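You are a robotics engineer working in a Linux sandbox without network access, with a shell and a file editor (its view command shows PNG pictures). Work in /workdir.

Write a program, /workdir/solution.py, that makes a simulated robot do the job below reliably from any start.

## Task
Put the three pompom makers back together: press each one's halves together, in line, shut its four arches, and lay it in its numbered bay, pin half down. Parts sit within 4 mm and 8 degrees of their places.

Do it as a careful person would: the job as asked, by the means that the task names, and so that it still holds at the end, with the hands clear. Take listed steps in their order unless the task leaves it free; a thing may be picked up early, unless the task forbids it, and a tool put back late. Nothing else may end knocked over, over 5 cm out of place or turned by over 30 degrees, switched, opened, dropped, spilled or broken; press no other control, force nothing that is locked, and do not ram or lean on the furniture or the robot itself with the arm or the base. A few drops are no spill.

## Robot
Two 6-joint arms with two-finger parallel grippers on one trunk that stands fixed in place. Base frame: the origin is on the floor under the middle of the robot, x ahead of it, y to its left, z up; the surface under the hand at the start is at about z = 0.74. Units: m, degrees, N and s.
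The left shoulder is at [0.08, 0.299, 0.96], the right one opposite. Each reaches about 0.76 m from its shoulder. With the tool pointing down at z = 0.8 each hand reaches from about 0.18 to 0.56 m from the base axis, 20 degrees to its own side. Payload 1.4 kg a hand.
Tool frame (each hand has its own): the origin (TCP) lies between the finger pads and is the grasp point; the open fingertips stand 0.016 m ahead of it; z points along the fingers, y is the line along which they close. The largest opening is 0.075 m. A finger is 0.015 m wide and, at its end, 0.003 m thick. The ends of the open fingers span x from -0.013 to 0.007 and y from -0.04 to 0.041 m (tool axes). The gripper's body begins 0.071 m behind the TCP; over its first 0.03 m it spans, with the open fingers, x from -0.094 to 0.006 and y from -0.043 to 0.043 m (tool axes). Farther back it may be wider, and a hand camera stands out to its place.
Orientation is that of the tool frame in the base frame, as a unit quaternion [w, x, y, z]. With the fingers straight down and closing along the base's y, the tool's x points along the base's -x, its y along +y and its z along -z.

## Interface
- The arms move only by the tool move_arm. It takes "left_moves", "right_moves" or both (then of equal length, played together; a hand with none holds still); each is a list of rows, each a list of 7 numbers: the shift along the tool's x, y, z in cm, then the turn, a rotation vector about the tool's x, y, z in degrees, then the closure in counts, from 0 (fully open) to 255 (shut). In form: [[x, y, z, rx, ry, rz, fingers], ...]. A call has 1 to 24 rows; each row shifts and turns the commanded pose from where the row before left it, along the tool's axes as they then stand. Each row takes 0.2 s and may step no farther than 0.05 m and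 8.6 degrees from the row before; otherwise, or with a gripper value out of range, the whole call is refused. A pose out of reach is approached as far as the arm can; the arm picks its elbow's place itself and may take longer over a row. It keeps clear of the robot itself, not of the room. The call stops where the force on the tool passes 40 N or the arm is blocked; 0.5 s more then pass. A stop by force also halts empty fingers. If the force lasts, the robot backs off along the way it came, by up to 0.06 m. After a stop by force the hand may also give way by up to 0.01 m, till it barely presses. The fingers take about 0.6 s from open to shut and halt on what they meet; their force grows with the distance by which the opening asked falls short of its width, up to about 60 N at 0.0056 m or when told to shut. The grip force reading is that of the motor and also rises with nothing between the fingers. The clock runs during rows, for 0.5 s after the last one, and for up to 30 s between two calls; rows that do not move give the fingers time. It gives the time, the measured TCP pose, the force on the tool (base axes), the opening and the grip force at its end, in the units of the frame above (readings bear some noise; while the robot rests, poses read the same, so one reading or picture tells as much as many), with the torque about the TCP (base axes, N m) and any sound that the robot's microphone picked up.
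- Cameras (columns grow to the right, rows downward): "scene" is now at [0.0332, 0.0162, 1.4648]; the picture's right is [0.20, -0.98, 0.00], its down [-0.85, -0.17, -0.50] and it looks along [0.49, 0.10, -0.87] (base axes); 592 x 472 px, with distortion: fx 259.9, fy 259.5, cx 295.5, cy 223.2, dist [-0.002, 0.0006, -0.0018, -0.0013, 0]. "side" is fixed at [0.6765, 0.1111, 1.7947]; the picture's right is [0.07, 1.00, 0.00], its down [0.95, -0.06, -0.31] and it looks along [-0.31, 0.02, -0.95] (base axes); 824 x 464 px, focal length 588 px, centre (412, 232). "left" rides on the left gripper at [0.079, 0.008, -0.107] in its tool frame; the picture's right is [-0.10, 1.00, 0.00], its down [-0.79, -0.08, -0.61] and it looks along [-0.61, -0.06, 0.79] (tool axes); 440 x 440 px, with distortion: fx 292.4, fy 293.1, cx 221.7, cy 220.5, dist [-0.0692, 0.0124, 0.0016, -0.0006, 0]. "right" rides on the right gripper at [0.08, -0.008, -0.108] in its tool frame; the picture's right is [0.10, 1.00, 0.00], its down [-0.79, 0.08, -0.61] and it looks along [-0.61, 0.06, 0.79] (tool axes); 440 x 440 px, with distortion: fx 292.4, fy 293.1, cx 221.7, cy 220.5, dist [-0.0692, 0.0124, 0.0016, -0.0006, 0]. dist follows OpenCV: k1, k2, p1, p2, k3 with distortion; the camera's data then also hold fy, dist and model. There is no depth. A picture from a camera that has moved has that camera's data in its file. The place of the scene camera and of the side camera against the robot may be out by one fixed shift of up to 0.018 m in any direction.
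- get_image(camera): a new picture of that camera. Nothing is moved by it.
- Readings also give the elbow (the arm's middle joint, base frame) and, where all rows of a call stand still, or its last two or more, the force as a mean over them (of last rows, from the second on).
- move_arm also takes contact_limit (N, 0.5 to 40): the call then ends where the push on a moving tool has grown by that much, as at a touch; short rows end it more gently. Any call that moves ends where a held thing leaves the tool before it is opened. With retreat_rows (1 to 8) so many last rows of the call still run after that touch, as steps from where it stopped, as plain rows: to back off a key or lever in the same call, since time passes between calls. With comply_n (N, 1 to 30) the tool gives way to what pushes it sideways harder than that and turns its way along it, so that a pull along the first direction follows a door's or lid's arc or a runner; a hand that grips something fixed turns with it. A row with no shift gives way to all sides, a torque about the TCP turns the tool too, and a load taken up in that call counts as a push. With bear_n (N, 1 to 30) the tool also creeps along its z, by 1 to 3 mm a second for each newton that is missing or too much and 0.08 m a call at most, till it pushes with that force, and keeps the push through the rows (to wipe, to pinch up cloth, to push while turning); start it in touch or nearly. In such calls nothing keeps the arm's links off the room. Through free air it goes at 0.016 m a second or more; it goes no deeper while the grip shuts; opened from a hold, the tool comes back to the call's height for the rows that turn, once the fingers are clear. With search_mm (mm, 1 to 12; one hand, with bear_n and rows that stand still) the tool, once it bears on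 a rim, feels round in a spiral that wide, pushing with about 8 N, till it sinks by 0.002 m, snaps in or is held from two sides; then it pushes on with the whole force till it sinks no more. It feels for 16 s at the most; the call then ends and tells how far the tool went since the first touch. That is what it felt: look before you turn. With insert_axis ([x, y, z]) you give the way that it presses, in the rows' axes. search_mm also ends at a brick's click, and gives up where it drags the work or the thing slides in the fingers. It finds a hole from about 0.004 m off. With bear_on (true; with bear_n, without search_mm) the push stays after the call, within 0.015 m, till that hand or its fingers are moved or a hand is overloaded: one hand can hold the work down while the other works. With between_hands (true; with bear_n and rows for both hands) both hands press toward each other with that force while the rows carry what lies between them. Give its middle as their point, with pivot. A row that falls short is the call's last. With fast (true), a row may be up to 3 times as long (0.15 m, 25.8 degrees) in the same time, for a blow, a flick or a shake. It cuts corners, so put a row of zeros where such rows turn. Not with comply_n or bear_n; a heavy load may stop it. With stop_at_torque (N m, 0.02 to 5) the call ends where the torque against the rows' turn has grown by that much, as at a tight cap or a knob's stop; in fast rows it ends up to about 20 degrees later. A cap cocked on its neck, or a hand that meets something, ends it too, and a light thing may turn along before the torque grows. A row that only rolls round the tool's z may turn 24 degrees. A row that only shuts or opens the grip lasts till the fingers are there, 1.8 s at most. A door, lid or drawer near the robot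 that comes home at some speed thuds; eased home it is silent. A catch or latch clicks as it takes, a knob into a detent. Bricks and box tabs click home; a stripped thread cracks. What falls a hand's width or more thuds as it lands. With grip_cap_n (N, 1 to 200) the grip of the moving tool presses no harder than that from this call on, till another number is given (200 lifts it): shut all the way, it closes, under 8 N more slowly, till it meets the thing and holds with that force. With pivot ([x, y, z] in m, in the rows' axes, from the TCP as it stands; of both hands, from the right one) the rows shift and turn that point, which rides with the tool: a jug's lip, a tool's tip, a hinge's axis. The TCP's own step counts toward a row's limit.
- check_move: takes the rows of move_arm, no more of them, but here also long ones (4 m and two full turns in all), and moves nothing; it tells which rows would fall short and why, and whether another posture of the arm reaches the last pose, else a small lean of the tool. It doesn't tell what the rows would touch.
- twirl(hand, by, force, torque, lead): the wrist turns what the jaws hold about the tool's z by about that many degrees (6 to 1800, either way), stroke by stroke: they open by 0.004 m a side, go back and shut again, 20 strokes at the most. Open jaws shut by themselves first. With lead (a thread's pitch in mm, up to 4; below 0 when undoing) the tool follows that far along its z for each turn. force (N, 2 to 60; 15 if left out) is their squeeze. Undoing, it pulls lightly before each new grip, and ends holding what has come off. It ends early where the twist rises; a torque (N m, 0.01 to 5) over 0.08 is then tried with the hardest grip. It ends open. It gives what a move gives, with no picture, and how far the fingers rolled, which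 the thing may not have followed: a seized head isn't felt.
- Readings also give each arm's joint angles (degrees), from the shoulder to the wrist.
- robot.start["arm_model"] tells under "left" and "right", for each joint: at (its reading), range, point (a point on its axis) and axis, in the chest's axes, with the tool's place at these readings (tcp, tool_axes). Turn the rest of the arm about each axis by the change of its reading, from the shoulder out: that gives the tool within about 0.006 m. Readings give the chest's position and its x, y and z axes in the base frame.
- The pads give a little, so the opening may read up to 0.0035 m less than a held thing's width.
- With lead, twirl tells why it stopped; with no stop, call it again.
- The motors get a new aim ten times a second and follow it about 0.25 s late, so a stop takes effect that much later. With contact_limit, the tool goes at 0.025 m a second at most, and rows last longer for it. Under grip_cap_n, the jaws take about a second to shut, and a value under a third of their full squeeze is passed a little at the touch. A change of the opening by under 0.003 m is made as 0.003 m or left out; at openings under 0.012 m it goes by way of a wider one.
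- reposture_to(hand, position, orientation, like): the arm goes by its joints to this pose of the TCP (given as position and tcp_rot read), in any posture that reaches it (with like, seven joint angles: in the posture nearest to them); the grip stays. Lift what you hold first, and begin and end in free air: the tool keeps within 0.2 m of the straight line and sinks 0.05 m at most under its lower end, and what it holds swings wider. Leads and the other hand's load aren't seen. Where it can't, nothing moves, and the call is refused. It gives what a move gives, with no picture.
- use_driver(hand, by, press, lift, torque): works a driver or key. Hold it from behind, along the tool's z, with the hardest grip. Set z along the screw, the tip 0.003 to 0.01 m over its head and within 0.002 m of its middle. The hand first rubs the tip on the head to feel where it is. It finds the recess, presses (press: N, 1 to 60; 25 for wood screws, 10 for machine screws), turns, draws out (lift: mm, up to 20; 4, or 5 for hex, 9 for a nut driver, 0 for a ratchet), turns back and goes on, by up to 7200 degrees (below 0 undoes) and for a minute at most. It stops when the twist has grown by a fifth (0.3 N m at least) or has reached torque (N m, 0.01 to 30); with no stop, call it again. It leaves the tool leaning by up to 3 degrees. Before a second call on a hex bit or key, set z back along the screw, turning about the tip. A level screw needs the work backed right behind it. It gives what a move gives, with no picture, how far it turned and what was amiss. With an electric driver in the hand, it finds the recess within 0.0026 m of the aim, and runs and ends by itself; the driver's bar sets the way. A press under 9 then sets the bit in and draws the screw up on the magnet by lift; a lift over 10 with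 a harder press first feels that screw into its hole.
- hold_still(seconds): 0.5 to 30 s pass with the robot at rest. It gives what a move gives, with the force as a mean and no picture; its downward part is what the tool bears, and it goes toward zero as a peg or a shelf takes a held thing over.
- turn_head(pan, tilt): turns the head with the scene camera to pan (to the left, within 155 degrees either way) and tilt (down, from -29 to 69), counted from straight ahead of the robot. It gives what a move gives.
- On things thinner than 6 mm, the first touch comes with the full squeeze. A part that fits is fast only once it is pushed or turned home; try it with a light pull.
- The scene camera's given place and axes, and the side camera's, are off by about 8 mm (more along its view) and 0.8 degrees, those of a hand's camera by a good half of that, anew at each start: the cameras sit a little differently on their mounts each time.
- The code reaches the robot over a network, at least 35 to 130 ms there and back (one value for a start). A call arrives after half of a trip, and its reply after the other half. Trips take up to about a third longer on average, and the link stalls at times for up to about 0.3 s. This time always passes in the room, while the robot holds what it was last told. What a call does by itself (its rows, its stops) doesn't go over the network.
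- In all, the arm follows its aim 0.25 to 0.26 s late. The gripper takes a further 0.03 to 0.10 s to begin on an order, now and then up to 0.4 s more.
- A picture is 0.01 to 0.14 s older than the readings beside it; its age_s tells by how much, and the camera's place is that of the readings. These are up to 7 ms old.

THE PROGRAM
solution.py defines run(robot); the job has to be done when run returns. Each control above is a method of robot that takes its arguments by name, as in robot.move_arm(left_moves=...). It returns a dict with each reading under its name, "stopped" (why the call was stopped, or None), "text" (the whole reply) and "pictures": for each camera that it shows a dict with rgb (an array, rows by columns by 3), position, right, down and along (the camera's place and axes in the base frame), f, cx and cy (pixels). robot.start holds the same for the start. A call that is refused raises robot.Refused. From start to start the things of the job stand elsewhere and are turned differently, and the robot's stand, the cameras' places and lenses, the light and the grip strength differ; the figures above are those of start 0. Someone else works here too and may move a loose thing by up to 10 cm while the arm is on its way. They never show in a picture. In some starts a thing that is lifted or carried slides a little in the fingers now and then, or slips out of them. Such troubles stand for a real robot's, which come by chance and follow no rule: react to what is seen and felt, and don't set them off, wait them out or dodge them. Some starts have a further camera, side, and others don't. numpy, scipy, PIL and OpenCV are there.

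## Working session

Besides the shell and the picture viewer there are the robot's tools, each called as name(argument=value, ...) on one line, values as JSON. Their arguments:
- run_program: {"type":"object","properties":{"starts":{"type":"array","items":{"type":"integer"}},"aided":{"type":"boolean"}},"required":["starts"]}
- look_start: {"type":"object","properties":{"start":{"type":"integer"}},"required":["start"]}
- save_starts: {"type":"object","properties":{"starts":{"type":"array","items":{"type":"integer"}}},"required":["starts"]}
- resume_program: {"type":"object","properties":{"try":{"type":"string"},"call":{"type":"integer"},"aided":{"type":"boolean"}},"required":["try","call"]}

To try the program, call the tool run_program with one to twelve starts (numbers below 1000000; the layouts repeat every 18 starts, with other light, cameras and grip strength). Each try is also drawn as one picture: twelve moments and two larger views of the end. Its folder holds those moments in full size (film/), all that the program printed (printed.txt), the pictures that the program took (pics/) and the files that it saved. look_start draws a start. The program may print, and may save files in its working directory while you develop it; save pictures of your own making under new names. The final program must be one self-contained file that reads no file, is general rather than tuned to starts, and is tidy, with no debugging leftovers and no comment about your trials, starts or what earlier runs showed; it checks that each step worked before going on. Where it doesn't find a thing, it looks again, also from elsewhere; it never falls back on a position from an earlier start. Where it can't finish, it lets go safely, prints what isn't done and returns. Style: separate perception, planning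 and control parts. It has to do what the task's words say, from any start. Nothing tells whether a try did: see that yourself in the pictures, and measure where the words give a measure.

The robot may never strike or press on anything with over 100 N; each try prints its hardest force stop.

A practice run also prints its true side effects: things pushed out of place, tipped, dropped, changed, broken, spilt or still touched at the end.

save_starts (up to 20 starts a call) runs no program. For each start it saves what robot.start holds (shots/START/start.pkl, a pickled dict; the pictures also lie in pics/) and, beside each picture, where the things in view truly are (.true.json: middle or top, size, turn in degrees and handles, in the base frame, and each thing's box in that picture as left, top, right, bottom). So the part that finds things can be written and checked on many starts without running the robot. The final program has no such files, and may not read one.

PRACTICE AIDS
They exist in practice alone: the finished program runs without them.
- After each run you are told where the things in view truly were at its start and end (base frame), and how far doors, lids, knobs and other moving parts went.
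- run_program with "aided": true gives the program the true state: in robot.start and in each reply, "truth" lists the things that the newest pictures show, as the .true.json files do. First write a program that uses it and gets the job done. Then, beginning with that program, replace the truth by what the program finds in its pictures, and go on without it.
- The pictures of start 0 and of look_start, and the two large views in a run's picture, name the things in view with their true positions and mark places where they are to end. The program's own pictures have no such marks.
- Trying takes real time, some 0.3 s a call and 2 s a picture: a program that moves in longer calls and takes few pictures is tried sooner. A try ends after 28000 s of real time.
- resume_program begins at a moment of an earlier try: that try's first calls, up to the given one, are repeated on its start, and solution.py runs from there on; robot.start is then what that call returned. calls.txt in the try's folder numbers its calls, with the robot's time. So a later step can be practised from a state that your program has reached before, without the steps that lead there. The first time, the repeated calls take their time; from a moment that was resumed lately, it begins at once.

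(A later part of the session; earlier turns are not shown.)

```bash
cd /workdir; ls; wc -l src/*.py; cat solution.py; cat dev/full.py
```

```text
dev
pics
runs
shots
solution.py
src
start0
tmp
tools_view.py
   126 src/0_head.py
   249 src/1_shapes.py
   295 src/2_fit.py
   251 src/3_find.py
   188 src/4_calib.py
   203 src/5_control.py
   340 src/6_plan.py
   197 src/7_scene.py
   361 src/8_job.py
  2210 total
import sys; sys.path.insert(0,'/workdir/dev')
from full import run
"""Runs the job with a log, overlays and (when aided) comparisons with the truth."""
from dv import *
import traceback, functools, sys
G={}
def log(*a):
    r=G['robot']; print(f"#{r.n} t={r.last.get('clock',0):.0f}",*a,file=G['log'],flush=True)
def short(name): return 'H' if name==HOLDER else f'{name[1][0]}{name[0]}'
def true_pose(name):
    tr=G['robot'].truth
    try:
        if name==HOLDER: t=tr['maker holder']; return np.r_[t['centre'][:2],BOARD_TOP],t['yaw']+90,t['tilt']
        kind='pin' if name[1]=='maker' else name[1]; c,y=true_half(tr,name[0],kind); return c,y,tr[f'{kind} half{name[0]}']['tilt']
    except KeyError: return None
def err(name,p):
    t=true_pose(name)
    return '' if t is None else f"err {(p[:3,3]-t[0])*1e3} {(yaw_of(p)/DEG-t[1]+90)%180-90:.0f} tt{t[2]}"
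def angles(size):
    try: return [G['robot'].truth[f'{COL[size]} {w} {lv} arch']['now'] for lv in ('lower','upper') for w in ('first','second')]
    except KeyError: return ''
def rel(size):
    try: return true_rel(G['robot'].truth,size)
    except KeyError: return ''
def true_bay(size):
    a,h=true_pose((size,'pin')),true_pose(HOLDER)
    if a is None or h is None: return ''
    return f"bay {(apply(inverse(level(*h[0],h[1]*DEG)),a[0])-(*BAY_PLACE[size],BAY_FLOOR+HALF_HEIGHT))*1e3} {(a[1]-h[1]+90)%180-90:.0f} tt{a[2]}"
def lm(s,name):
    c=s.calibration; L=c.landmarks.get(name); rs=[r for r in c.records if r.landmark is L]
    if not rs: return '--'
    r=rs[-1]; m=r.whitening@difference(L.pose,r.arm.camera(r.joints)@r.in_camera)
    return f'lm{len(rs)} chi {np.linalg.norm(m[:3]):.1f}/{np.linalg.norm(m[3:]):.1f}'
RECORDS=[]
_see=Calibration.see_lying
def see(self,arm,joints,name,in_camera,fit,height):
    _see(self,arm,joints,name,in_camera,fit,height)
    RECORDS.append(dict(n=G['robot'].n,arm=self.arms.index(arm),joints=joints,name=name,in_camera=in_camera,cov=fit.covariance,agreement=fit.agreement,height=height,landmark=id(self.landmarks[name]),keep=self.landmarks[name],truth=true_pose(name),tips=list(self.tips.values())))
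Calibration.see_lying=see
FITS=[]
_fit=pom.fit_bodies
def fit_logged(view,guesses,*a,**k):
    fits=_fit(view,guesses,*a,**k); FITS.append((view,guesses,fits)); return fits
pom.fit_bodies=fit_logged
def fits_text(entries): return ' ; '.join(' '.join(f"{f.agreement:.2f}{fd(difference(g.pose,f.body.pose))}" for g,f in zip(gs,fs)) for _,gs,fs in entries)
def draw(entries,tag=''):
    if entries:
        v,_,fs=max(entries,key=lambda e:e[2][0].agreement); cam=v.camera; v.camera=v.cam0
        try: overlay(v,[f.body for f in fs],f"o{G['robot'].n:03d}{tag}.jpg")
        finally: v.camera=cam
_hv=HandView.__init__
def hv(self,hand,pic): _hv(self,hand,pic); self.cam0=self.camera
HandView.__init__=hv
def after(cls,name):
    def deco(report):
        f=getattr(cls,name)
        @functools.wraps(f)
        def g(self,*a,**k):
            n=len(FITS); t=time.time(); out=None; ok=False; r=G['robot']; n0=r.n
            case=dumps((self,a,k)) if cls is Scene and name!='see_board' and G.get('save') else None
            try: out=f(self,*a,**k); ok=True; return out
            finally:
                if case: pickle.dump(dict(name=name,case=case,picture=r.picture if r.n>n0 else None,truth=r.truth),open(f'c{r.n:03d}_{name}.pkl','wb'))
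                try: report(self,out,FITS[n:],('' if ok else 'FAILED ')+f'({time.time()-t:.1f}s)',*a,**k)
                except Exception: log('report error',name,traceback.format_exc())
                if cls is Scene: FITS.clear()
        setattr(cls,name,g)
    return deco
@after(Scene,'locate')
def _(s,out,fits,st,hand,name,reach=0,swing=0):
    draw(fits); b=s.things.get(name); log(' locate',hand.side[0],short(name),st,fits_text(fits),'->',fmt(b.pose),(b.angles/DEG).round(),lm(s,name),err(name,b.pose))
@after(Scene,'see_load')
def _(s,out,fits,st,hand,*o):
    draw(fits); log(' load',hand.side[0],hand.load and short(hand.load.name),st,fits_text(fits),f'gap {hand.gap*1e3:.1f}',hand.load and err(hand.load.name,hand.carried.pose))
@after(Scene,'still_lies')
def _(s,out,fits,st,hand,name): draw(fits); log(' lies',out,st,fits_text(fits),rel(name[0]))
@after(Scene,'see_over')
def _(s,out,fits,st,hand,base):
    draw(fits[:1]); size=hand.load.name[0]; b=s.things[base].pose if out is None else out; b=b if base!=HOLDER else bay_pose(b,size)
    log(' over',st,[[round(f.agreement,2) for f in e[2]] for e in fits],'rel',fd(difference(b,hand.carried.pose)),'true',rel(size) if base!=HOLDER else true_bay(size))
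@after(Scene,'see_fingers')
def _(s,out,fits,st,hand): log(' fingers',hand.side[0],fits_text(fits))
@after(Scene,'see_board')
def _(s,out,fits,st,pic): log(' board',s.board is not None and fmt(s.board),G['robot'].truth.get('work board',{}).get('centre'))
@after(Scene,'search_holder')
def _(s,out,fits,st,view):
    draw(fits); log(' holder',out,st,fits_text(fits),HOLDER in s.things and (fmt(s.things[HOLDER].pose),err(HOLDER,s.things[HOLDER].pose)),lm(s,HOLDER))
@after(Scene,'search_parts')
def _(s,out,fits,st,views):
    log('SURVEY',st,len(fits),'fits',[round(f[2][0].agreement,2) for f in fits])
    for n,b in s.things.items(): log('   ',short(n),fmt(b.pose),(b.angles/DEG).round(),lm(s,n),err(n,b.pose))
    ims=[]
    for i,v in enumerate(views):
        if s.things: overlay(v,list(s.things.values()),'_t.jpg'); ims.append(cv2.resize(cv2.imread('_t.jpg'),(600,600),interpolation=cv2.INTER_AREA))
    if len(ims)==6: cv2.imwrite(f"s{G['robot'].n:03d}.jpg",np.vstack([np.hstack(ims[:3]),np.hstack(ims[3:])]))
    FITS.clear()
@after(Planner,'route')
def _(s,t,fits,st,name,goal,base=None):
    if t: log('ROUTE',short(name),st,t.hand.side,f'cost {t.cost:.1f} pitch {np.degrees(np.arccos(-t.grip[2,2]))*np.sign(-t.grip[2,0] if False else 1):.0f} head {heading_of(t.grip)/DEG:.0f}',t.final,fmt(s.things[name].pose),'->',fmt(t.path[-1]))
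@after(Planner,'bench')
def _(s,b,fits,st,size): log('BENCH',size,st,f'{b.cost:.1f}',b.place is not None and fmt(b.place),b.blockers)
@after(Hand,'shut')
def _(h,out,fits,st,force): log(' shut',h.side[0],f'gap {h.gap*1e3:.1f}')
@after(Hand,'bear_down')
def _(h,out,fits,st,force,*a): log(' bear',h.side[0],force,st,G['robot'].last[h.side+'_contact_force'],fmt(h.carried.pose) if h.load else fmt(h.pose),repr(h.heard))
@after(Job,'lower_onto')
def _(j,out,fits,st,hand,base,*a): log(' lowered',st,hand.load and fmt(hand.carried.pose),fmt(j.things[base].pose),G['robot'].last[hand.side+'_contact_force'],repr(hand.heard))
@after(Job,'join')
def _(j,out,fits,st,size): log('JOINED',size,st,rel(size))
@after(Job,'shut')
def _(j,out,fits,st,size): log('SHUT',size,st,angles(size))
@after(Job,'seat')
def _(j,out,fits,st,size):
    m=j.things.get((size,'maker')); log('SEATED',size,st,m and fd(bay_offset(j.things[HOLDER].pose,m,size)),true_bay(size),angles(size),rel(size))
_print=print
def job_print(*a):
    _print(f"#{G['robot'].n}",*a); log('!!!',*a)
    e=sys.exc_info()[1]
    if e is not None and not isinstance(e,Setback): log('Traceback',traceback.format_exc())
pom.print=job_print
_send=Hand._send
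def send(self,*a,**k):
    try: return _send(self,*a,**k)
    finally:
        if self.heard: log('   heard',self.heard)
Hand._send=send
_survey=Job.survey
def survey(self):
    r=G['robot']
    open(f'j{r.n:03d}.state','wb').write(dumps((r.n,self)))
    return _survey(self)
Job.survey=survey
def run(robot,state=None):
    G['robot']=robot=Rec(robot); G['log']=open('log.txt','w'); G['save']=True; t=time.time()
    try: (load_state(state,robot) if state else Job(robot)).run()
    except Exception: log(traceback.format_exc()); raise
    pickle.dump(RECORDS,open('records.pkl','wb'))
    print(f"cpu {time.process_time():.0f} s, {robot.n} calls, {time.time()-t:.0f} s real, clock {robot.last['clock']:.0f}, rss {__import__('resource').getrusage(0).ru_maxrss//1024} MB")
```

```bash
cd /workdir; cat src/0_head.py src/1_shapes.py src/2_fit.py
```

```text
"""Reassembles three pompom makers and lays each in its numbered bay.

Parts of this file: geometry, shapes, perception, calibration, control, planning, job.
Lengths are in metres and angles in radians, unless a name or a comment says otherwise.
Poses are 4 x 4 matrices in the base frame.
"""
from dataclasses import dataclass, replace
from functools import lru_cache
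from itertools import product

import cv2
import numpy as np
from scipy import sparse
from scipy.spatial import cKDTree
from scipy.spatial.transform import Rotation

MM = 1e-3
DEG = np.pi / 180
SIZES = (38, 48, 58)
BOARD_TOP = 0.749
TIP = 0.016                     # fingertips ahead of the TCP
MAX_GAP = 0.075


class Setback(Exception):
    """A step did not work; the job looks again and tries anew."""


# =============================================================================================
# Geometry
# =============================================================================================

def rotation(vector):
    return cv2.Rodrigues(np.asarray(vector, float))[0]


def rotation_vector(matrix):
    return Rotation.from_matrix(matrix[..., :3, :3]).as_rotvec()


def pose(position=(0, 0, 0), axes=np.eye(3)):
    result = np.eye(4)
    result[:3, :3], result[:3, 3] = axes, position
    return result


def shift(x=0.0, y=0.0, z=0.0):
    return pose((x, y, z))


def turn(x=0.0, y=0.0, z=0.0):
    return pose(axes=rotation((x, y, z)))


def level(x, y, z, yaw):
    return shift(x, y, z) @ turn(z=yaw)


def inverse(a):
    return pose(-a[:3, :3].T @ a[:3, 3], a[:3, :3].T)


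def apply(a, points):
    return np.asarray(points, float) @ a[:3, :3].T + a[:3, 3]


def apply_all(poses, points):
    return points @ poses[..., :3, :3].swapaxes(-1, -2) + poses[..., None, :3, 3]


def raised(a, height):
    return shift(z=height) @ a


def difference(a, b):
    """Shift and rotation vector, in base axes, that take pose a to pose b."""
    turned = rotation_vector(b[..., :3, :3] @ a[..., :3, :3].swapaxes(-1, -2))
    return np.concatenate([b[..., :3, 3] - a[..., :3, 3], turned], -1)


def displaced(a, change):
    return pose(a[:3, 3] + change[:3], rotation(change[3:6]) @ a[:3, :3])


def distance(a, b):
    return np.linalg.norm(a[:3, 3] - b[:3, 3])


def yaw_of(a):
    return np.arctan2(a[..., 1, 0], a[..., 0, 0])


def heading_of(tools):
    """The direction in which a tool's camera looks, seen from above."""
    return np.arctan2(-tools[..., 1, 0], -tools[..., 0, 0])


def tilt_of(a):
    return np.arccos(np.clip(a[2, 2], -1, 1))


def levelled(a):
    return level(*a[:3, 3], yaw_of(a))


def settled(a):
    """The pose without a tilt that is too slight to be real."""
    return levelled(a) if tilt_of(a) < 3 * DEG else a


def wrap(angle, period=2 * np.pi):
    return (angle + period / 2) % period - period / 2


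def polar(radius, angle):
    return np.stack([radius * np.cos(angle), radius * np.sin(angle)], -1)


def ramp(values, start, end):
    return np.clip((values - start) / (end - start), 0, 1).astype(np.float32)


def tool_down(yaw=0.0, pitch=0.0, roll=0.0):
    """Fingers down, closing along y; pitch leans the hand back, roll leans it to the right."""
    return turn(z=yaw) @ turn(y=-pitch) @ turn(x=roll) @ turn(y=np.pi)


# =============================================================================================
# Shapes (drawn in millimetres)
# =============================================================================================

HUB, ARCH, STEEL, PRINT, WOOD, FINGER, DIGITS = range(7)
LABEL = {38: 7, 48: 8, 58: 9}
HOLDER = (0, "holder")          # things are named (size, kind)
HALF_HEIGHT = 16 * MM           # a half's origin lies in the plane where the halves meet
REST = {"pin": HALF_HEIGHT, "socket": 0.0, "maker": HALF_HEIGHT, "holder": 0.0}      # origin over the underside
WIDE_OPEN = 169 * DEG
APPARENT = {38: 1.012, 48: 1.003, 58: 1.0}      # the brighter the plastic, the larger it looks
BOARD_HALF, HOLDER_HALF = np.array([180, 440]) * MM, np.array([69, 107]) * MM
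BAY_FLOOR, HOLDER_TOP = 7 * MM, 20.4 * MM
BAY_PLACE = {38: (9 * MM, 74 * MM), 48: (9 * MM, 10 * MM), 58: (9 * MM, -64 * MM)}


@dataclass(frozen=True)
class Mesh:
    """Triangles with a material and a link each; link k > 0 turns about hinges[k - 1]."""
    faces: np.ndarray
    material: np.ndarray
    link: np.ndarray
    hinges: np.ndarray


def build_mesh(pieces, hinges=(), scale=1.0):
    counts = [len(faces) for faces, _, _ in pieces]
    return Mesh(np.concatenate([p[0] for p in pieces]) * scale * MM, np.repeat([p[1] for p in pieces], counts),
                np.repeat([p[2] for p in pieces], counts), np.reshape(hinges, (-1, 3)) * scale * MM)


def loft(rings, endless=False):
    """Outward-facing triangles between successive closed rings."""
    rings = np.asarray(rings, float)
    k, n, _ = rings.shape
    i, j = np.meshgrid(np.arange(k if endless else k - 1), np.arange(n), indexing="ij")
    a, b, c, d = i * n + j, i * n + (j + 1) % n, (i + 1) % k * n + (j + 1) % n, (i + 1) % k * n + j
    corners = np.concatenate([np.stack([a, b, c], -1), np.stack([a, c, d], -1)])
    faces = [rings.reshape(-1, 3)[corners.reshape(-1, 3)]]
    for ring in () if endless else (rings[0], rings[-1][::-1]):
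        faces.append(np.stack([np.roll(ring, -1, 0), ring, np.broadcast_to(ring.mean(0), ring.shape)], 1))
    faces = np.concatenate(faces)
    return faces if np.linalg.det(faces).sum() > 0 else faces[:, ::-1]


def at_height(outline, z):
    return np.c_[outline, np.full(len(outline), z)]


def lathe(profile, x=0.0, sides=14):
    around = np.arange(sides) * 2 * np.pi / sides
    return loft([at_height(polar(radius, around) + (x, 0), z) for radius, z in profile])


def wall(xs, inner, outer, bottom, top):
    return loft([[(x, a, bottom), (x, b, bottom), (x, b, top), (x, a, top)]
                 for x, a, b in np.broadcast(xs, inner, outer)])


def block(low, high, cells):
    faces = []
    for k, (side, order) in product(range(3), ((high, 1), (low, -1))):
        i, j = (k + 1) % 3, (k + 2) % 3
        grid = np.full((cells[i] + 1, cells[j] + 1, 3), float(side[k]))
        grid[..., i] = np.linspace(low[i], high[i], cells[i] + 1)[:, None]
        grid[..., j] = np.linspace(low[j], high[j], cells[j] + 1)
        a, b, c, d = grid[:-1, :-1], grid[1:, :-1], grid[1:, 1:], grid[:-1, 1:]
        both = np.concatenate([np.stack([a, b, c], 2), np.stack([a, c, d], 2)])
        faces.append(both.reshape(-1, 3, 3)[:, ::order])
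    return np.concatenate(faces)


def hinge_reach(size):
    """From the middle of a maker to a hinge."""
    return (size / 2 + 10) * MM


def disc_width(size):
    return 0.746 * size * MM


def hub_faces(size):
    """One end of the bar and one side of the pierced disc."""
    h = hinge_reach(size) / MM
    width = np.r_[np.linspace(0.133 * size, 5.25, 9), 4.7, 3.15, 0.8]
    faces = [wall(np.r_[np.linspace(0, h, 9), h + 2.4, h + 4.2, h + 5.25], -width, width, 0, 3)]
    for first, middle, last in ((10, 50, 70), (70, 90, 110), (110, 130, 170)):
        around = np.linspace(first, last, 13) * DEG
        rim = polar(size * (0.373 - 0.0175 * (1 - np.abs(np.cos(6 * around))) ** 1.5), around)
        rim = np.r_[rim, rim[-1:] * 0.75, rim[-1:] * 0.5, [[0, 0]], rim[:1] * 0.5, rim[:1] * 0.75]
        centre = polar(0.258 * size, middle * DEG)
        hole = centre + 0.056 * size * (rim - centre) / np.linalg.norm(rim - centre, axis=1)[:, None]
        rings = [at_height(rim, 0.4), at_height(rim, 2.55), at_height(hole, 2.55), at_height(hole, 0.4)]
        faces.append(loft(rings, endless=True))
    return np.concatenate(faces)


def arch_faces(size):
    """A shut arch: the trough, the arm to the hinge at +x, the barrel and the catch."""
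    h, outer, inner = hinge_reach(size) / MM, size / 2 + 0.58, 0.198 * size
    across = polar(1, np.linspace(0, np.pi, 11)).round(9)
    across = np.sign(across) * np.abs(across) ** 0.35
    profile = np.r_[across * ((outer - inner) / 2, 7.55), across[::-1] * ((outer - inner) / 2 - 2.1, 6.55)]
    profile += (outer + inner) / 2, 8.3
    trough = loft([np.c_[polar(profile[:, 0], a) + (0, 0.52), profile[:, 1]] for a in np.linspace(0, np.pi, 17)])
    catch_x = np.r_[np.linspace(inner, h - 6.3, 5), h + np.array([-3.5, 0.5, 4.8, 9.9])]
    catch_y = np.r_[[0.62] * 5, 4.9, 5.5, 4.65, 6.8]
    catch = wall(catch_x, catch_y, catch_y + np.r_[[2.3] * 5, [1.7] * 4], 3.8, 15.35)
    arm = wall(np.linspace(-h, -inner, 6), 0.62, 2.92, 3.8, 15.35)
    return np.concatenate([trough, catch, arm, lathe([(4.95, 3.8), (4.95, 15.35)], -h)]) * (-1, -1, 1)


def half_pieces(size, socket, first_link=1):
    h = hinge_reach(size) / MM
    pieces = [(lathe([(6.4, 2.9), (5, 5.5), (3.65, 16)]), HUB, 0), (lathe([(3.5, -0.05), (3.5, 0.1)], sides=8), PRINT, 0)]
    if not socket:
        pieces.append((lathe([(1.35, 16), (1.35, 24.3), (0.7, 25.3)], sides=8), STEEL, 0))
    for link, sign in enumerate((1, -1), first_link):
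        pieces += [(hub_faces(size) * (sign, sign, 1), HUB, 0), (arch_faces(size) * (sign, sign, 1), ARCH, link),
                   (lathe([(2, -0.2), (2, 16.05)], sign * h, 10), STEEL, 0)]
    if socket:
        return [(((0, 0, 16) + faces * (1, 1, -1))[:, ::-1], material, link) for faces, material, link in pieces]
    return [(faces - (0, 0, 16), material, link) for faces, material, link in pieces]


@lru_cache(None)
def part_mesh(size, kind):
    """A "pin" half, a "socket" half or a whole "maker". An arch's angle is 0 when shut."""
    h = hinge_reach(size) / MM
    hinges = [(h, 0, 0), (-h, 0, 0)]
    if kind == "maker":
        return build_mesh(half_pieces(size, False) + half_pieces(size, True, 3), hinges * 2, APPARENT[size])
    return build_mesh(half_pieces(size, kind == "socket"), hinges, APPARENT[size])


@lru_cache(None)
def holder_mesh():
    top, floor, pieces, edge = HOLDER_TOP / MM, BAY_FLOOR / MM, [], 107
    for size in SIZES:
        x, y = np.divide(BAY_PLACE[size], MM)
        near, far, right, left = x - size / 2 - 23.1, x + size / 2 + 23.1, y - size / 2 - 2.3, y + size / 2 + 2.3
        pieces += [(block((-69, left, 0), (69, edge, top), (8, 1, 2)), WOOD, 0),
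                   (block((-69, right, 0), (near, left, top), (2, 3, 2)), WOOD, 0),
                   (block((far, right, 0), (69, left, top), (1, 3, 2)), WOOD, 0),
                   (block((near, right, 0), (far, left, floor), (8, 5, 1)), HUB, 0),
                   (block((-65.6, y - 18.1, top), (-47.2, y + 18.1, top + 0.1), (4, 6, 1)), LABEL[size], 0),
                   (block((-62.9, y - 10, top), (-49.9, y + 10, top + 0.2), (1, 1, 1)), DIGITS, 0)]
        edge = right
    return build_mesh(pieces + [(block((-69, -107, 0), (69, edge, top), (8, 1, 2)), WOOD, 0)])


def title(name):
    return "holder" if name == HOLDER else f"{name[0]} mm {name[1]}" + " half" * (name[1] != "maker")


def on_board(board, points, margin=0.0):
    return (np.abs(apply(inverse(board), points)[..., :2]) < BOARD_HALF - margin).all(-1)


def bay_pose(holder, size):
    """Where a maker lies in its bay."""
    return levelled(holder) @ shift(*BAY_PLACE[size], BAY_FLOOR + HALF_HEIGHT)


def finger_mesh(gap):
    """The two wedge-shaped fingers in the tool frame."""
    z = np.r_[16, 15, 13, 10, np.linspace(5, -50, 12)]
    rounding = np.r_[4.45, 2.2, 0.7, [0] * 13]
    front = np.interp(z, (-50, 16), (10.6, 8.2)) - rounding
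    back = np.interp(z, (-50, 16), (-51.6, -5.25)) + rounding
    thick = np.interp(z, (-50, -20, 0, 13, 16), (19, 7.4, 3.35, 2.05, 0.4))
    one = loft([[(a, 0, h), ((2 * a + b) / 3, 0, h), ((a + 2 * b) / 3, 0, h), (b, 0, h), (b, t, h), (a, t, h), (a, t / 2, h)]
                for a, b, t, h in zip(front, back, thick, z)]) + (0, gap / MM / 2, 0)
    return build_mesh([(one, FINGER, 0), ((one * (1, -1, 1))[:, ::-1], FINGER, 0)])


def box_corners(xs, ys, zs):
    return np.array(list(product(xs, ys, zs)), float) * MM


class Body:
    """A mesh at a pose, with the angles of its arches."""

    def __init__(self, mesh, place, angles=()):
        self.mesh, self.pose, self.angles = mesh, place.copy(), np.array(angles, float)

    def at(self, place):
        return Body(self.mesh, place, self.angles)

    def facing(self, yaw):
        """The same part, described so that its x axis points to the side of this direction."""
        if abs(wrap(yaw_of(self.pose) - yaw)) <= np.pi / 2:
            return self
        return Body(self.mesh, self.pose @ turn(z=np.pi), self.angles.reshape(-1, 2)[:, ::-1].ravel())

    def faces(self):
        faces = self.mesh.faces.copy()
        for link, (angle, hinge) in enumerate(zip(self.angles, self.mesh.hinges), 1):
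            own = self.mesh.link == link
            faces[own] = (faces[own] - hinge) @ rotation((0, 0, angle)).T + hinge
        return apply(self.pose, faces)

    def motion(self, points, links):
        """How points on these links move with shift, rotation and arch angles."""
        rates = np.zeros((len(points), 6 + len(self.angles), 3))
        rates[:, :3] = np.eye(3)
        rates[:, 3:6] = np.cross(np.eye(3), (points - self.pose[:3, 3])[:, None])
        for link, hinge in enumerate(apply(self.pose, self.mesh.hinges), 1):
            rates[links == link, 5 + link] = np.cross(self.pose[:3, 2], points[links == link] - hinge)
        return rates

    def change_from(self, other):
        return np.r_[difference(other.pose, self.pose), self.angles - other.angles]

    def changed(self, change):
        return Body(self.mesh, displaced(self.pose, change), self.angles + change[6:])


def joined(size, pin, socket):
    """The maker that these halves form, where the socket half is."""
    return Body(part_mesh(size, "maker"), socket.pose, np.r_[pin.facing(yaw_of(socket.pose)).angles, socket.angles])


def overlap(a, b):
    """Whether the middle of one body lies within the outline of the other."""
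    return any(np.linalg.norm(one.faces()[:, 0, :2] - other.pose[:2, 3], axis=1).min() < 8 * MM for one, other in ((a, b), (b, a)))


def company(things, name):
    """The things that this one lies on or under."""
    def together(a, b):
        if a == HOLDER:
            return (np.abs(apply(inverse(things[a].pose), things[b].pose[:3, 3])[:2]) < HOLDER_HALF + 0.01).all()
        return together(b, a) if b == HOLDER else distance(things[a].pose, things[b].pose) < 0.04

    return [other for other in things if other != name and together(name, other)]


def laden_holder(things, without=None):
    """The holder and the parts in it as one rigid body."""
    holder = things[HOLDER]
    faces, material = [holder_mesh().faces], [holder_mesh().material]
    for name in set(company(things, HOLDER)) - {without}:
        faces.append(apply(inverse(holder.pose), things[name].faces()))
        material.append(np.where(things[name].mesh.material == ARCH, LABEL[name[0]], things[name].mesh.material))
    material = np.concatenate(material)
    return Body(Mesh(np.concatenate(faces), material, 0 * material, np.zeros((0, 3))), holder.pose)
< truncated lines 375-424 >
....focal[1], self.centre[1]], [0, 0, 1]])
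        self.size = np.array(picture["rgb"].shape[1::-1])
        maps = cv2.initUndistortRectifyMap(lens, np.array(picture.get("dist", [0] * 5), float), None, lens,
                                           tuple(self.size), cv2.CV_32FC1)
        self.image = cv2.remap(np.float32(picture["rgb"]), *maps, cv2.INTER_CUBIC, None, cv2.BORDER_REPLICATE).clip(0, 255)
        self.usable = cv2.remap(np.ones(self.image.shape[:2], np.float32), *maps, cv2.INTER_NEAREST)
        self.fingers, self.clear_of_fingers = [], np.ones_like(self.usable)
        self.board, self.traits = np.ones_like(self.usable), colour_traits(blur(self.image, 0.7))

    def project(self, points):
        local = apply(inverse(self.camera), points)
        depth = np.maximum(local[..., 2:], 1e-3)
        return local[..., :2] / depth * self.focal + self.centre, depth[..., 0]

    def hide(self, corners, mask=None):
        """Leaves out whatever lies behind the convex solid with these corners."""
        steps = np.linspace(0, 1, 6)[:, None, None, None]
        pixels, depth = self.project((corners[:, None] * steps + corners * (1 - steps)).reshape(-1, 3))
        if (depth > 0.015).sum() > 2:
            cv2.fillConvexPoly(self.usable if mask is None else mask, cv2.convexHull(np.int32(pixels[depth > 0.015])), 0)

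    def mark_board(self, board):
        """Finds the pixels behind which the board lies, and takes all colours against the bare board nearby."""
        pixels = np.dstack(np.meshgrid(*map(np.arange, self.size)))
        rays = np.dstack([(pixels - self.centre) / self.focal, np.ones(pixels.shape[:2])]) @ self.camera[:3, :3].T
        ground = self.camera[:3, 3] + rays * (BOARD_TOP - self.camera[2, 3]) / np.minimum(rays[..., 2:], -1e-3)
        inner = on_board(board, ground, 0.03) & (self.usable * self.clear_of_fingers > 0)
        if inner.sum() < 1000:
            return
        self.traits -= np.median(self.traits[inner], 0)
        redness = redness_of(self.traits)
        brown = np.uint8(on_board(board, ground, -0.03) & (redness > -0.16) & (cv2.dilate(redness, np.ones((7, 7))) < 0.2))
        _, patches = cv2.connectedComponents(cv2.morphologyEx(brown, cv2.MORPH_OPEN, np.ones((3, 3))))
        brown = np.isin(patches, patches[inner]) & (patches > 0)
        if brown.any():
            self.board = cv2.fillConvexPoly(np.zeros_like(self.usable), cv2.convexHull(cv2.findNonZero(np.uint8(brown))), 1)
            bare = np.float32(brown & (np.abs(self.traits) < (0.1, 0.08, 0.7)).all(2))
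            self.traits -= blur(self.traits * bare[..., None], 20) / (blur(bare, 20) + 0.02)[..., None]

    def silhouette(self, faces, thickness=1):
        pixels, depth = self.project(faces)
        corners = np.int32(pixels[depth.min(1) > 0.02] * 8)
        return cv2.polylines(np.zeros_like(self.usable), list(corners), True, 1, thickness, shift=3)


def rasterise(pixels, depth, width, height):
    """Index of the nearest triangle (-1 for none) and its inverse depth at each pixel."""
    def spans(first, count):
        return np.arange(count.sum()) - np.repeat(np.cumsum(count) - count - first, count)

    def safe(divisor):
        return np.where(np.abs(divisor) < 1e-9, 1e-9, divisor)

    def whole(values, limit):
        return np.clip(np.ceil(values), 0, limit).astype(int)

    top = whole(pixels[..., 1].min(1), height)
    rows = whole(pixels[..., 1].max(1), height) - top
    face, y = np.repeat(np.arange(len(pixels)), rows), spans(top, rows)
    a = pixels[face]
    b = np.roll(a, 1, 1)
    along = (y[:, None] - a[..., 1]) / safe(b[..., 1] - a[..., 1])
    crossing, x = (along >= 0) & (along <= 1), a[..., 0] + along * (b[..., 0] - a[..., 0])
    left = whole(np.where(crossing, x, 1e9).min(1), width)
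    count = np.maximum(whole(np.where(crossing, x, -1e9).max(1), width) - left, 0)
    corners = np.dstack([pixels, 1 / depth])
    normal = np.cross(corners[:, 1] - corners[:, 0], corners[:, 2] - corners[:, 0])
    slope = -normal[:, :2] / safe(normal[:, 2:])
    offset = corners[:, 0, 2] - (slope * pixels[:, 0]).sum(1)
    x = spans(left, count)
    nearness = np.repeat(offset[face] + slope[face, 1] * y, count) + np.repeat(slope[face, 0], count) * x
    keys = (np.clip(nearness, 0, 1e3) * 1e5).astype(np.int64) << 16 | np.repeat(face + 1, count)
    buffer = np.zeros(width * height, np.int64)
    np.maximum.at(buffer, np.repeat(y * width, count) + x, keys)
    buffer = buffer.reshape(height, width)
    return (buffer & 65535) - 1, (buffer >> 16) * 1e-5


class Patch:
    """The part of a view around some bodies, at a given pixel size."""

    def __init__(self, view, bodies, scale, shade):
        pixels, depth = view.project(np.concatenate([body.faces()[:, 0] for body in bodies]))
        pixels, margin = pixels[depth > 0.02], 10 + 4 * scale
        if not len(pixels):
            raise Setback("the thing is behind the camera")
        self.view, self.scale = view, scale
        self.corner = np.clip(pixels.min(0) - margin, 0, view.size).astype(int)
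        self.width, self.height = (np.clip(pixels.max(0) + margin, 0, view.size).astype(int) - self.corner) // scale
        if min(self.width, self.height) < 4:
            raise Setback("the thing is out of view")
        window = np.s_[self.corner[1]:self.corner[1] + self.height * scale, self.corner[0]:self.corner[0] + self.width * scale]
        image = view.image[window]
        self.image = blur(self.shrink(image if shade else 100 * (image + 8) / (image + 8).mean(2, keepdims=True)), 0.55 if scale == 1 else 0.9)
        self.usable = self.shrink(view.usable[window])
        self.softness = 0.8 if scale == 1 else 1.0
        board = blur(self.shrink(view.board[window]), self.softness)
        self.grounds = [ground for ground in (board, 1 - board) if ground.max() > 0.01]

    def shrink(self, image):
        return cv2.resize(image, (self.width, self.height), interpolation=cv2.INTER_AREA)


class Rendering:
    """Bodies drawn into a patch at twice its resolution, in the colours that the patch shows there."""

    def __init__(self, patch, bodies):
        self.patch, self.bodies = patch, bodies
        self._draw()
        self._paint()

    def _draw(self):
        patch, view = self.patch, self.patch.view
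        faces = np.concatenate([body.faces() for body in self.bodies])
        normals = np.cross(faces[:, 1] - faces[:, 0], faces[:, 2] - faces[:, 0])
        pixels, depth = view.project(faces)
        facing = np.flatnonzero(((normals * (faces[:, 0] - view.camera[:3, 3])).sum(1) < -1e-14) & (depth.min(1) > 0.02))
        samples = (pixels[facing] - patch.corner + 0.5) * 2 / patch.scale - 0.5
        ids, self.nearness = rasterise(samples, depth[facing], 2 * patch.width, 2 * patch.height)
        shown = np.bincount(ids.ravel() + 1, minlength=len(facing) + 1)[1:] > 0
        if shown.sum() < 10:
            raise Setback("the thing is out of view")
        self.ids = np.r_[0, np.cumsum(shown)][ids + 1]
        shown = facing[shown]
        self.centres = faces[shown].mean(1)
        self.normals = normals[shown] / np.linalg.norm(normals[shown], axis=1)[:, None]
        self.owner = np.repeat(np.arange(len(self.bodies)), [len(body.mesh.faces) for body in self.bodies])[shown]
        self.material = np.concatenate([body.mesh.material for body in self.bodies])[shown]
        self.link = np.concatenate([body.mesh.link for body in self.bodies])[shown]

    def _paint(self):
        """Faces of one material that lie near each other and face the same way share their colour."""
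        patch, fine = self.patch, self.patch.scale == 1
        cover = blur(patch.shrink(np.float32(self.ids > 0)), patch.softness)
        bare = (cover < 0.04) * patch.usable
        self.background = sum(ground[..., None] * filled_in(patch.image, bare * (ground > 0.95), 2.0 if fine else 5.0)
                              for ground in patch.grounds)
        rows, columns = np.nonzero(self.ids)
        face, pixel = self.ids[rows, columns] - 1, rows // 2 * patch.width + columns // 2
        gather = sparse.csr_matrix((patch.usable.ravel()[pixel] + np.float32(1e-4), (face, pixel)),
                                   shape=(len(self.centres), patch.width * patch.height))
        traits = np.float32(np.c_[self.normals / (0.3 if fine else 0.8), (self.centres - self.centres.mean(0)) / (0.015 if fine else 0.06)])
        kinds = self.material + 16 * self.owner
        share = []
        for kind in np.unique(kinds):
            own = np.flatnonzero(kinds == kind)
            norm = (traits[own] ** 2).sum(1) / 2
            likeness = np.exp(traits[own] @ traits[own].T - norm[:, None] - norm) + 1e-4
            share.append((own, likeness / (likeness @ np.asarray(gather[own].sum(1)))))
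        self.colours, residual = np.zeros((len(self.centres) + 1, 3), np.float32), patch.image
        for _ in range(3):
            sums = gather @ residual.reshape(-1, 3)
            for own, weights in share:
                self.colours[own + 1] = (self.colours[own + 1] + weights @ sums[own]).clip(0, 255)
            self.image = blur(patch.shrink(self.colours[self.ids]), patch.softness) + (1 - cover)[..., None] * self.background
            residual = patch.image - self.image

    def zone(self, chosen):
        """How far each usable pixel is covered by the chosen faces."""
        return self.patch.shrink(np.float32(np.r_[False, chosen][self.ids])) * self.patch.usable

    def telling(self):
        """The usable pixels, less the labels' digits, which are not drawn."""
        return self.patch.usable * (blur(self.zone(self.material == DIGITS), 1.3) < 0.1)

    def sensitivity(self, count):
        """Change of each pixel's opponent colours with each freedom of the first bodies."""
        patch, view = self.patch, self.patch.view
        rates = []
        for index, body in enumerate(self.bodies[:count]):
            rates.append(body.motion(self.centres, self.link) * (self.owner == index)[:, None, None])
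        rates = np.concatenate(rates, 1) @ view.camera[:3, :3]
        local = apply(inverse(view.camera), self.centres)[:, None]
        flow = np.float32((rates[..., :2] - rates[..., 2:] * local[..., :2] / local[..., 2:]) / local[..., 2:] * view.focal / patch.scale)
        total = 0
        for axis, (down, right) in enumerate(((0, 1), (1, 0))):
            y, x = np.nonzero(self.ids[:2 * patch.height - down, :2 * patch.width - right] != self.ids[down:, right:])
            a, b, behind = self.ids[y, x], self.ids[y + down, x + right], self.background[y // 2, x // 2]
            step = np.where(a[:, None] > 0, self.colours[a], behind) - np.where(b[:, None] > 0, self.colours[b], behind)
            front = np.where(self.nearness[y, x] > self.nearness[y + down, x + right], a, b) - 1
            change = flow[front, :, axis, None] * (step @ OPPONENT.T)[:, None] / 4
            pixel = np.r_[y // 2 * patch.width + x // 2, (y + down) // 2 * patch.width + (x + right) // 2]
            spread = sparse.csr_matrix((np.ones(len(pixel), np.float32), (pixel, np.tile(np.arange(len(a)), 2))),
                                       shape=(patch.width * patch.height, len(a)))
            total = total + spread @ change.reshape(len(a), flow.shape[1] * 3)
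        total = blur(total.reshape(patch.height, patch.width, -1), patch.softness)
        return total.reshape(patch.width * patch.height, -1, 3), flow

    def agreement(self, owner):
        """Share of the picture's fine structure around a body that the rendering explains."""
        near = (blur(self.zone(self.owner == owner), 1.5) > 0.08) & (blur(self.telling(), 1.5) > 0.9)
        seen, drawn = (((image - blur(image, 2.5)) @ OPPONENT.T)[near] for image in (blur(self.patch.image, 0.7), blur(self.image, 0.7)))
        return float((seen * drawn).sum() / np.sqrt((seen ** 2).sum() * (drawn ** 2).sum() + 1e-9))


@dataclass
class Fit:
    body: Body
    covariance: np.ndarray
    agreement: float


def freedom(body, slide=0.015, rise=0.015, tilt=0.08, spin=0.08, swing=0.2):
    """How far a body and its arches may be from a guess."""
    return np.r_[slide, slide, rise, tilt, tilt, spin, [swing] * len(body.angles)]


def fit_bodies(view, guesses, still=(), stages=WIDE_BY_SHADE, freedoms=None):
    """Moves the guessed bodies, as far as their freedoms allow, till their rendering matches the view."""
    freedoms = freedoms or [freedom(body) for body in guesses]
    stiffness, ends = np.concatenate(freedoms) ** -2.0, np.cumsum([len(f) for f in freedoms])
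    bodies = list(guesses)
    for scale, iterations, shade in stages:
        patch = Patch(view, bodies, scale, shade)
        for _ in range(iterations):
            drawn = Rendering(patch, bodies + list(still) + view.fingers)
            slopes, flow = drawn.sensitivity(len(bodies))
            residual = (patch.image - drawn.image) @ OPPONENT.T
            if scale == 1:
                residual -= 0.8 * blur(residual, 4)
            active = np.flatnonzero(blur(drawn.zone(drawn.owner < len(bodies)), 1.3) * (drawn.telling() if scale == 1 else patch.usable) > 0.02)
            if len(active) < 20:
                raise Setback("the thing is hidden")
            gain = 1 / (blur(np.maximum(patch.image, drawn.image).mean(2), 2).ravel()[active] + 40)
            misfit = ((residual.reshape(-1, 3)[active] * gain[:, None]) ** 2).sum(1)
            noise = np.percentile(misfit, 75) + 1e-6
            weight = gain * np.sqrt(patch.usable.ravel()[active] / (1 + misfit / (noise * (6 if scale == 1 else 20))) / (10 * noise))
            rows = np.float64(slopes[active] * weight[:, None, None]).transpose(1, 0, 2).reshape(len(stiffness), -1)
            strayed = np.concatenate([body.change_from(guess) for body, guess in zip(bodies, guesses)])
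            covariance = np.linalg.inv(rows @ rows.T + np.diag(stiffness))
            step = 1.4 * covariance @ (rows @ (residual.reshape(-1, 3)[active] * weight[:, None]).ravel() - stiffness * strayed)
            bodies = [body.changed(change) for body, change in zip(bodies, np.split(step, ends))]
            moved = np.linalg.norm(np.einsum("fpa,p->fa", flow, step), axis=1)[drawn.owner < len(bodies)]
            if np.sqrt(np.mean(moved ** 2)) < (0.03 if scale == 1 else 0.06):
                break
    return [Fit(body, covariance[end - len(free):end, end - len(free):end], drawn.agreement(index))
            for index, (body, free, end) in enumerate(zip(bodies, freedoms, ends))]


def best_fits(view, guesses, freedoms, schedules, still=(), enough=0.75):
    """Tries one schedule of pixel sizes after another till the first body fits well."""
    tried = []
    for stages in schedules:
        tried.append(fit_bodies(view, guesses, still, stages, freedoms))
        if tried[-1][0].agreement > enough or any(np.abs(tried[-1][0].body.change_from(fits[0].body)).max() < 3e-3 for fits in tried[:-1]):
            break
    return max(tried, key=lambda fits: fits[0].agreement)
```

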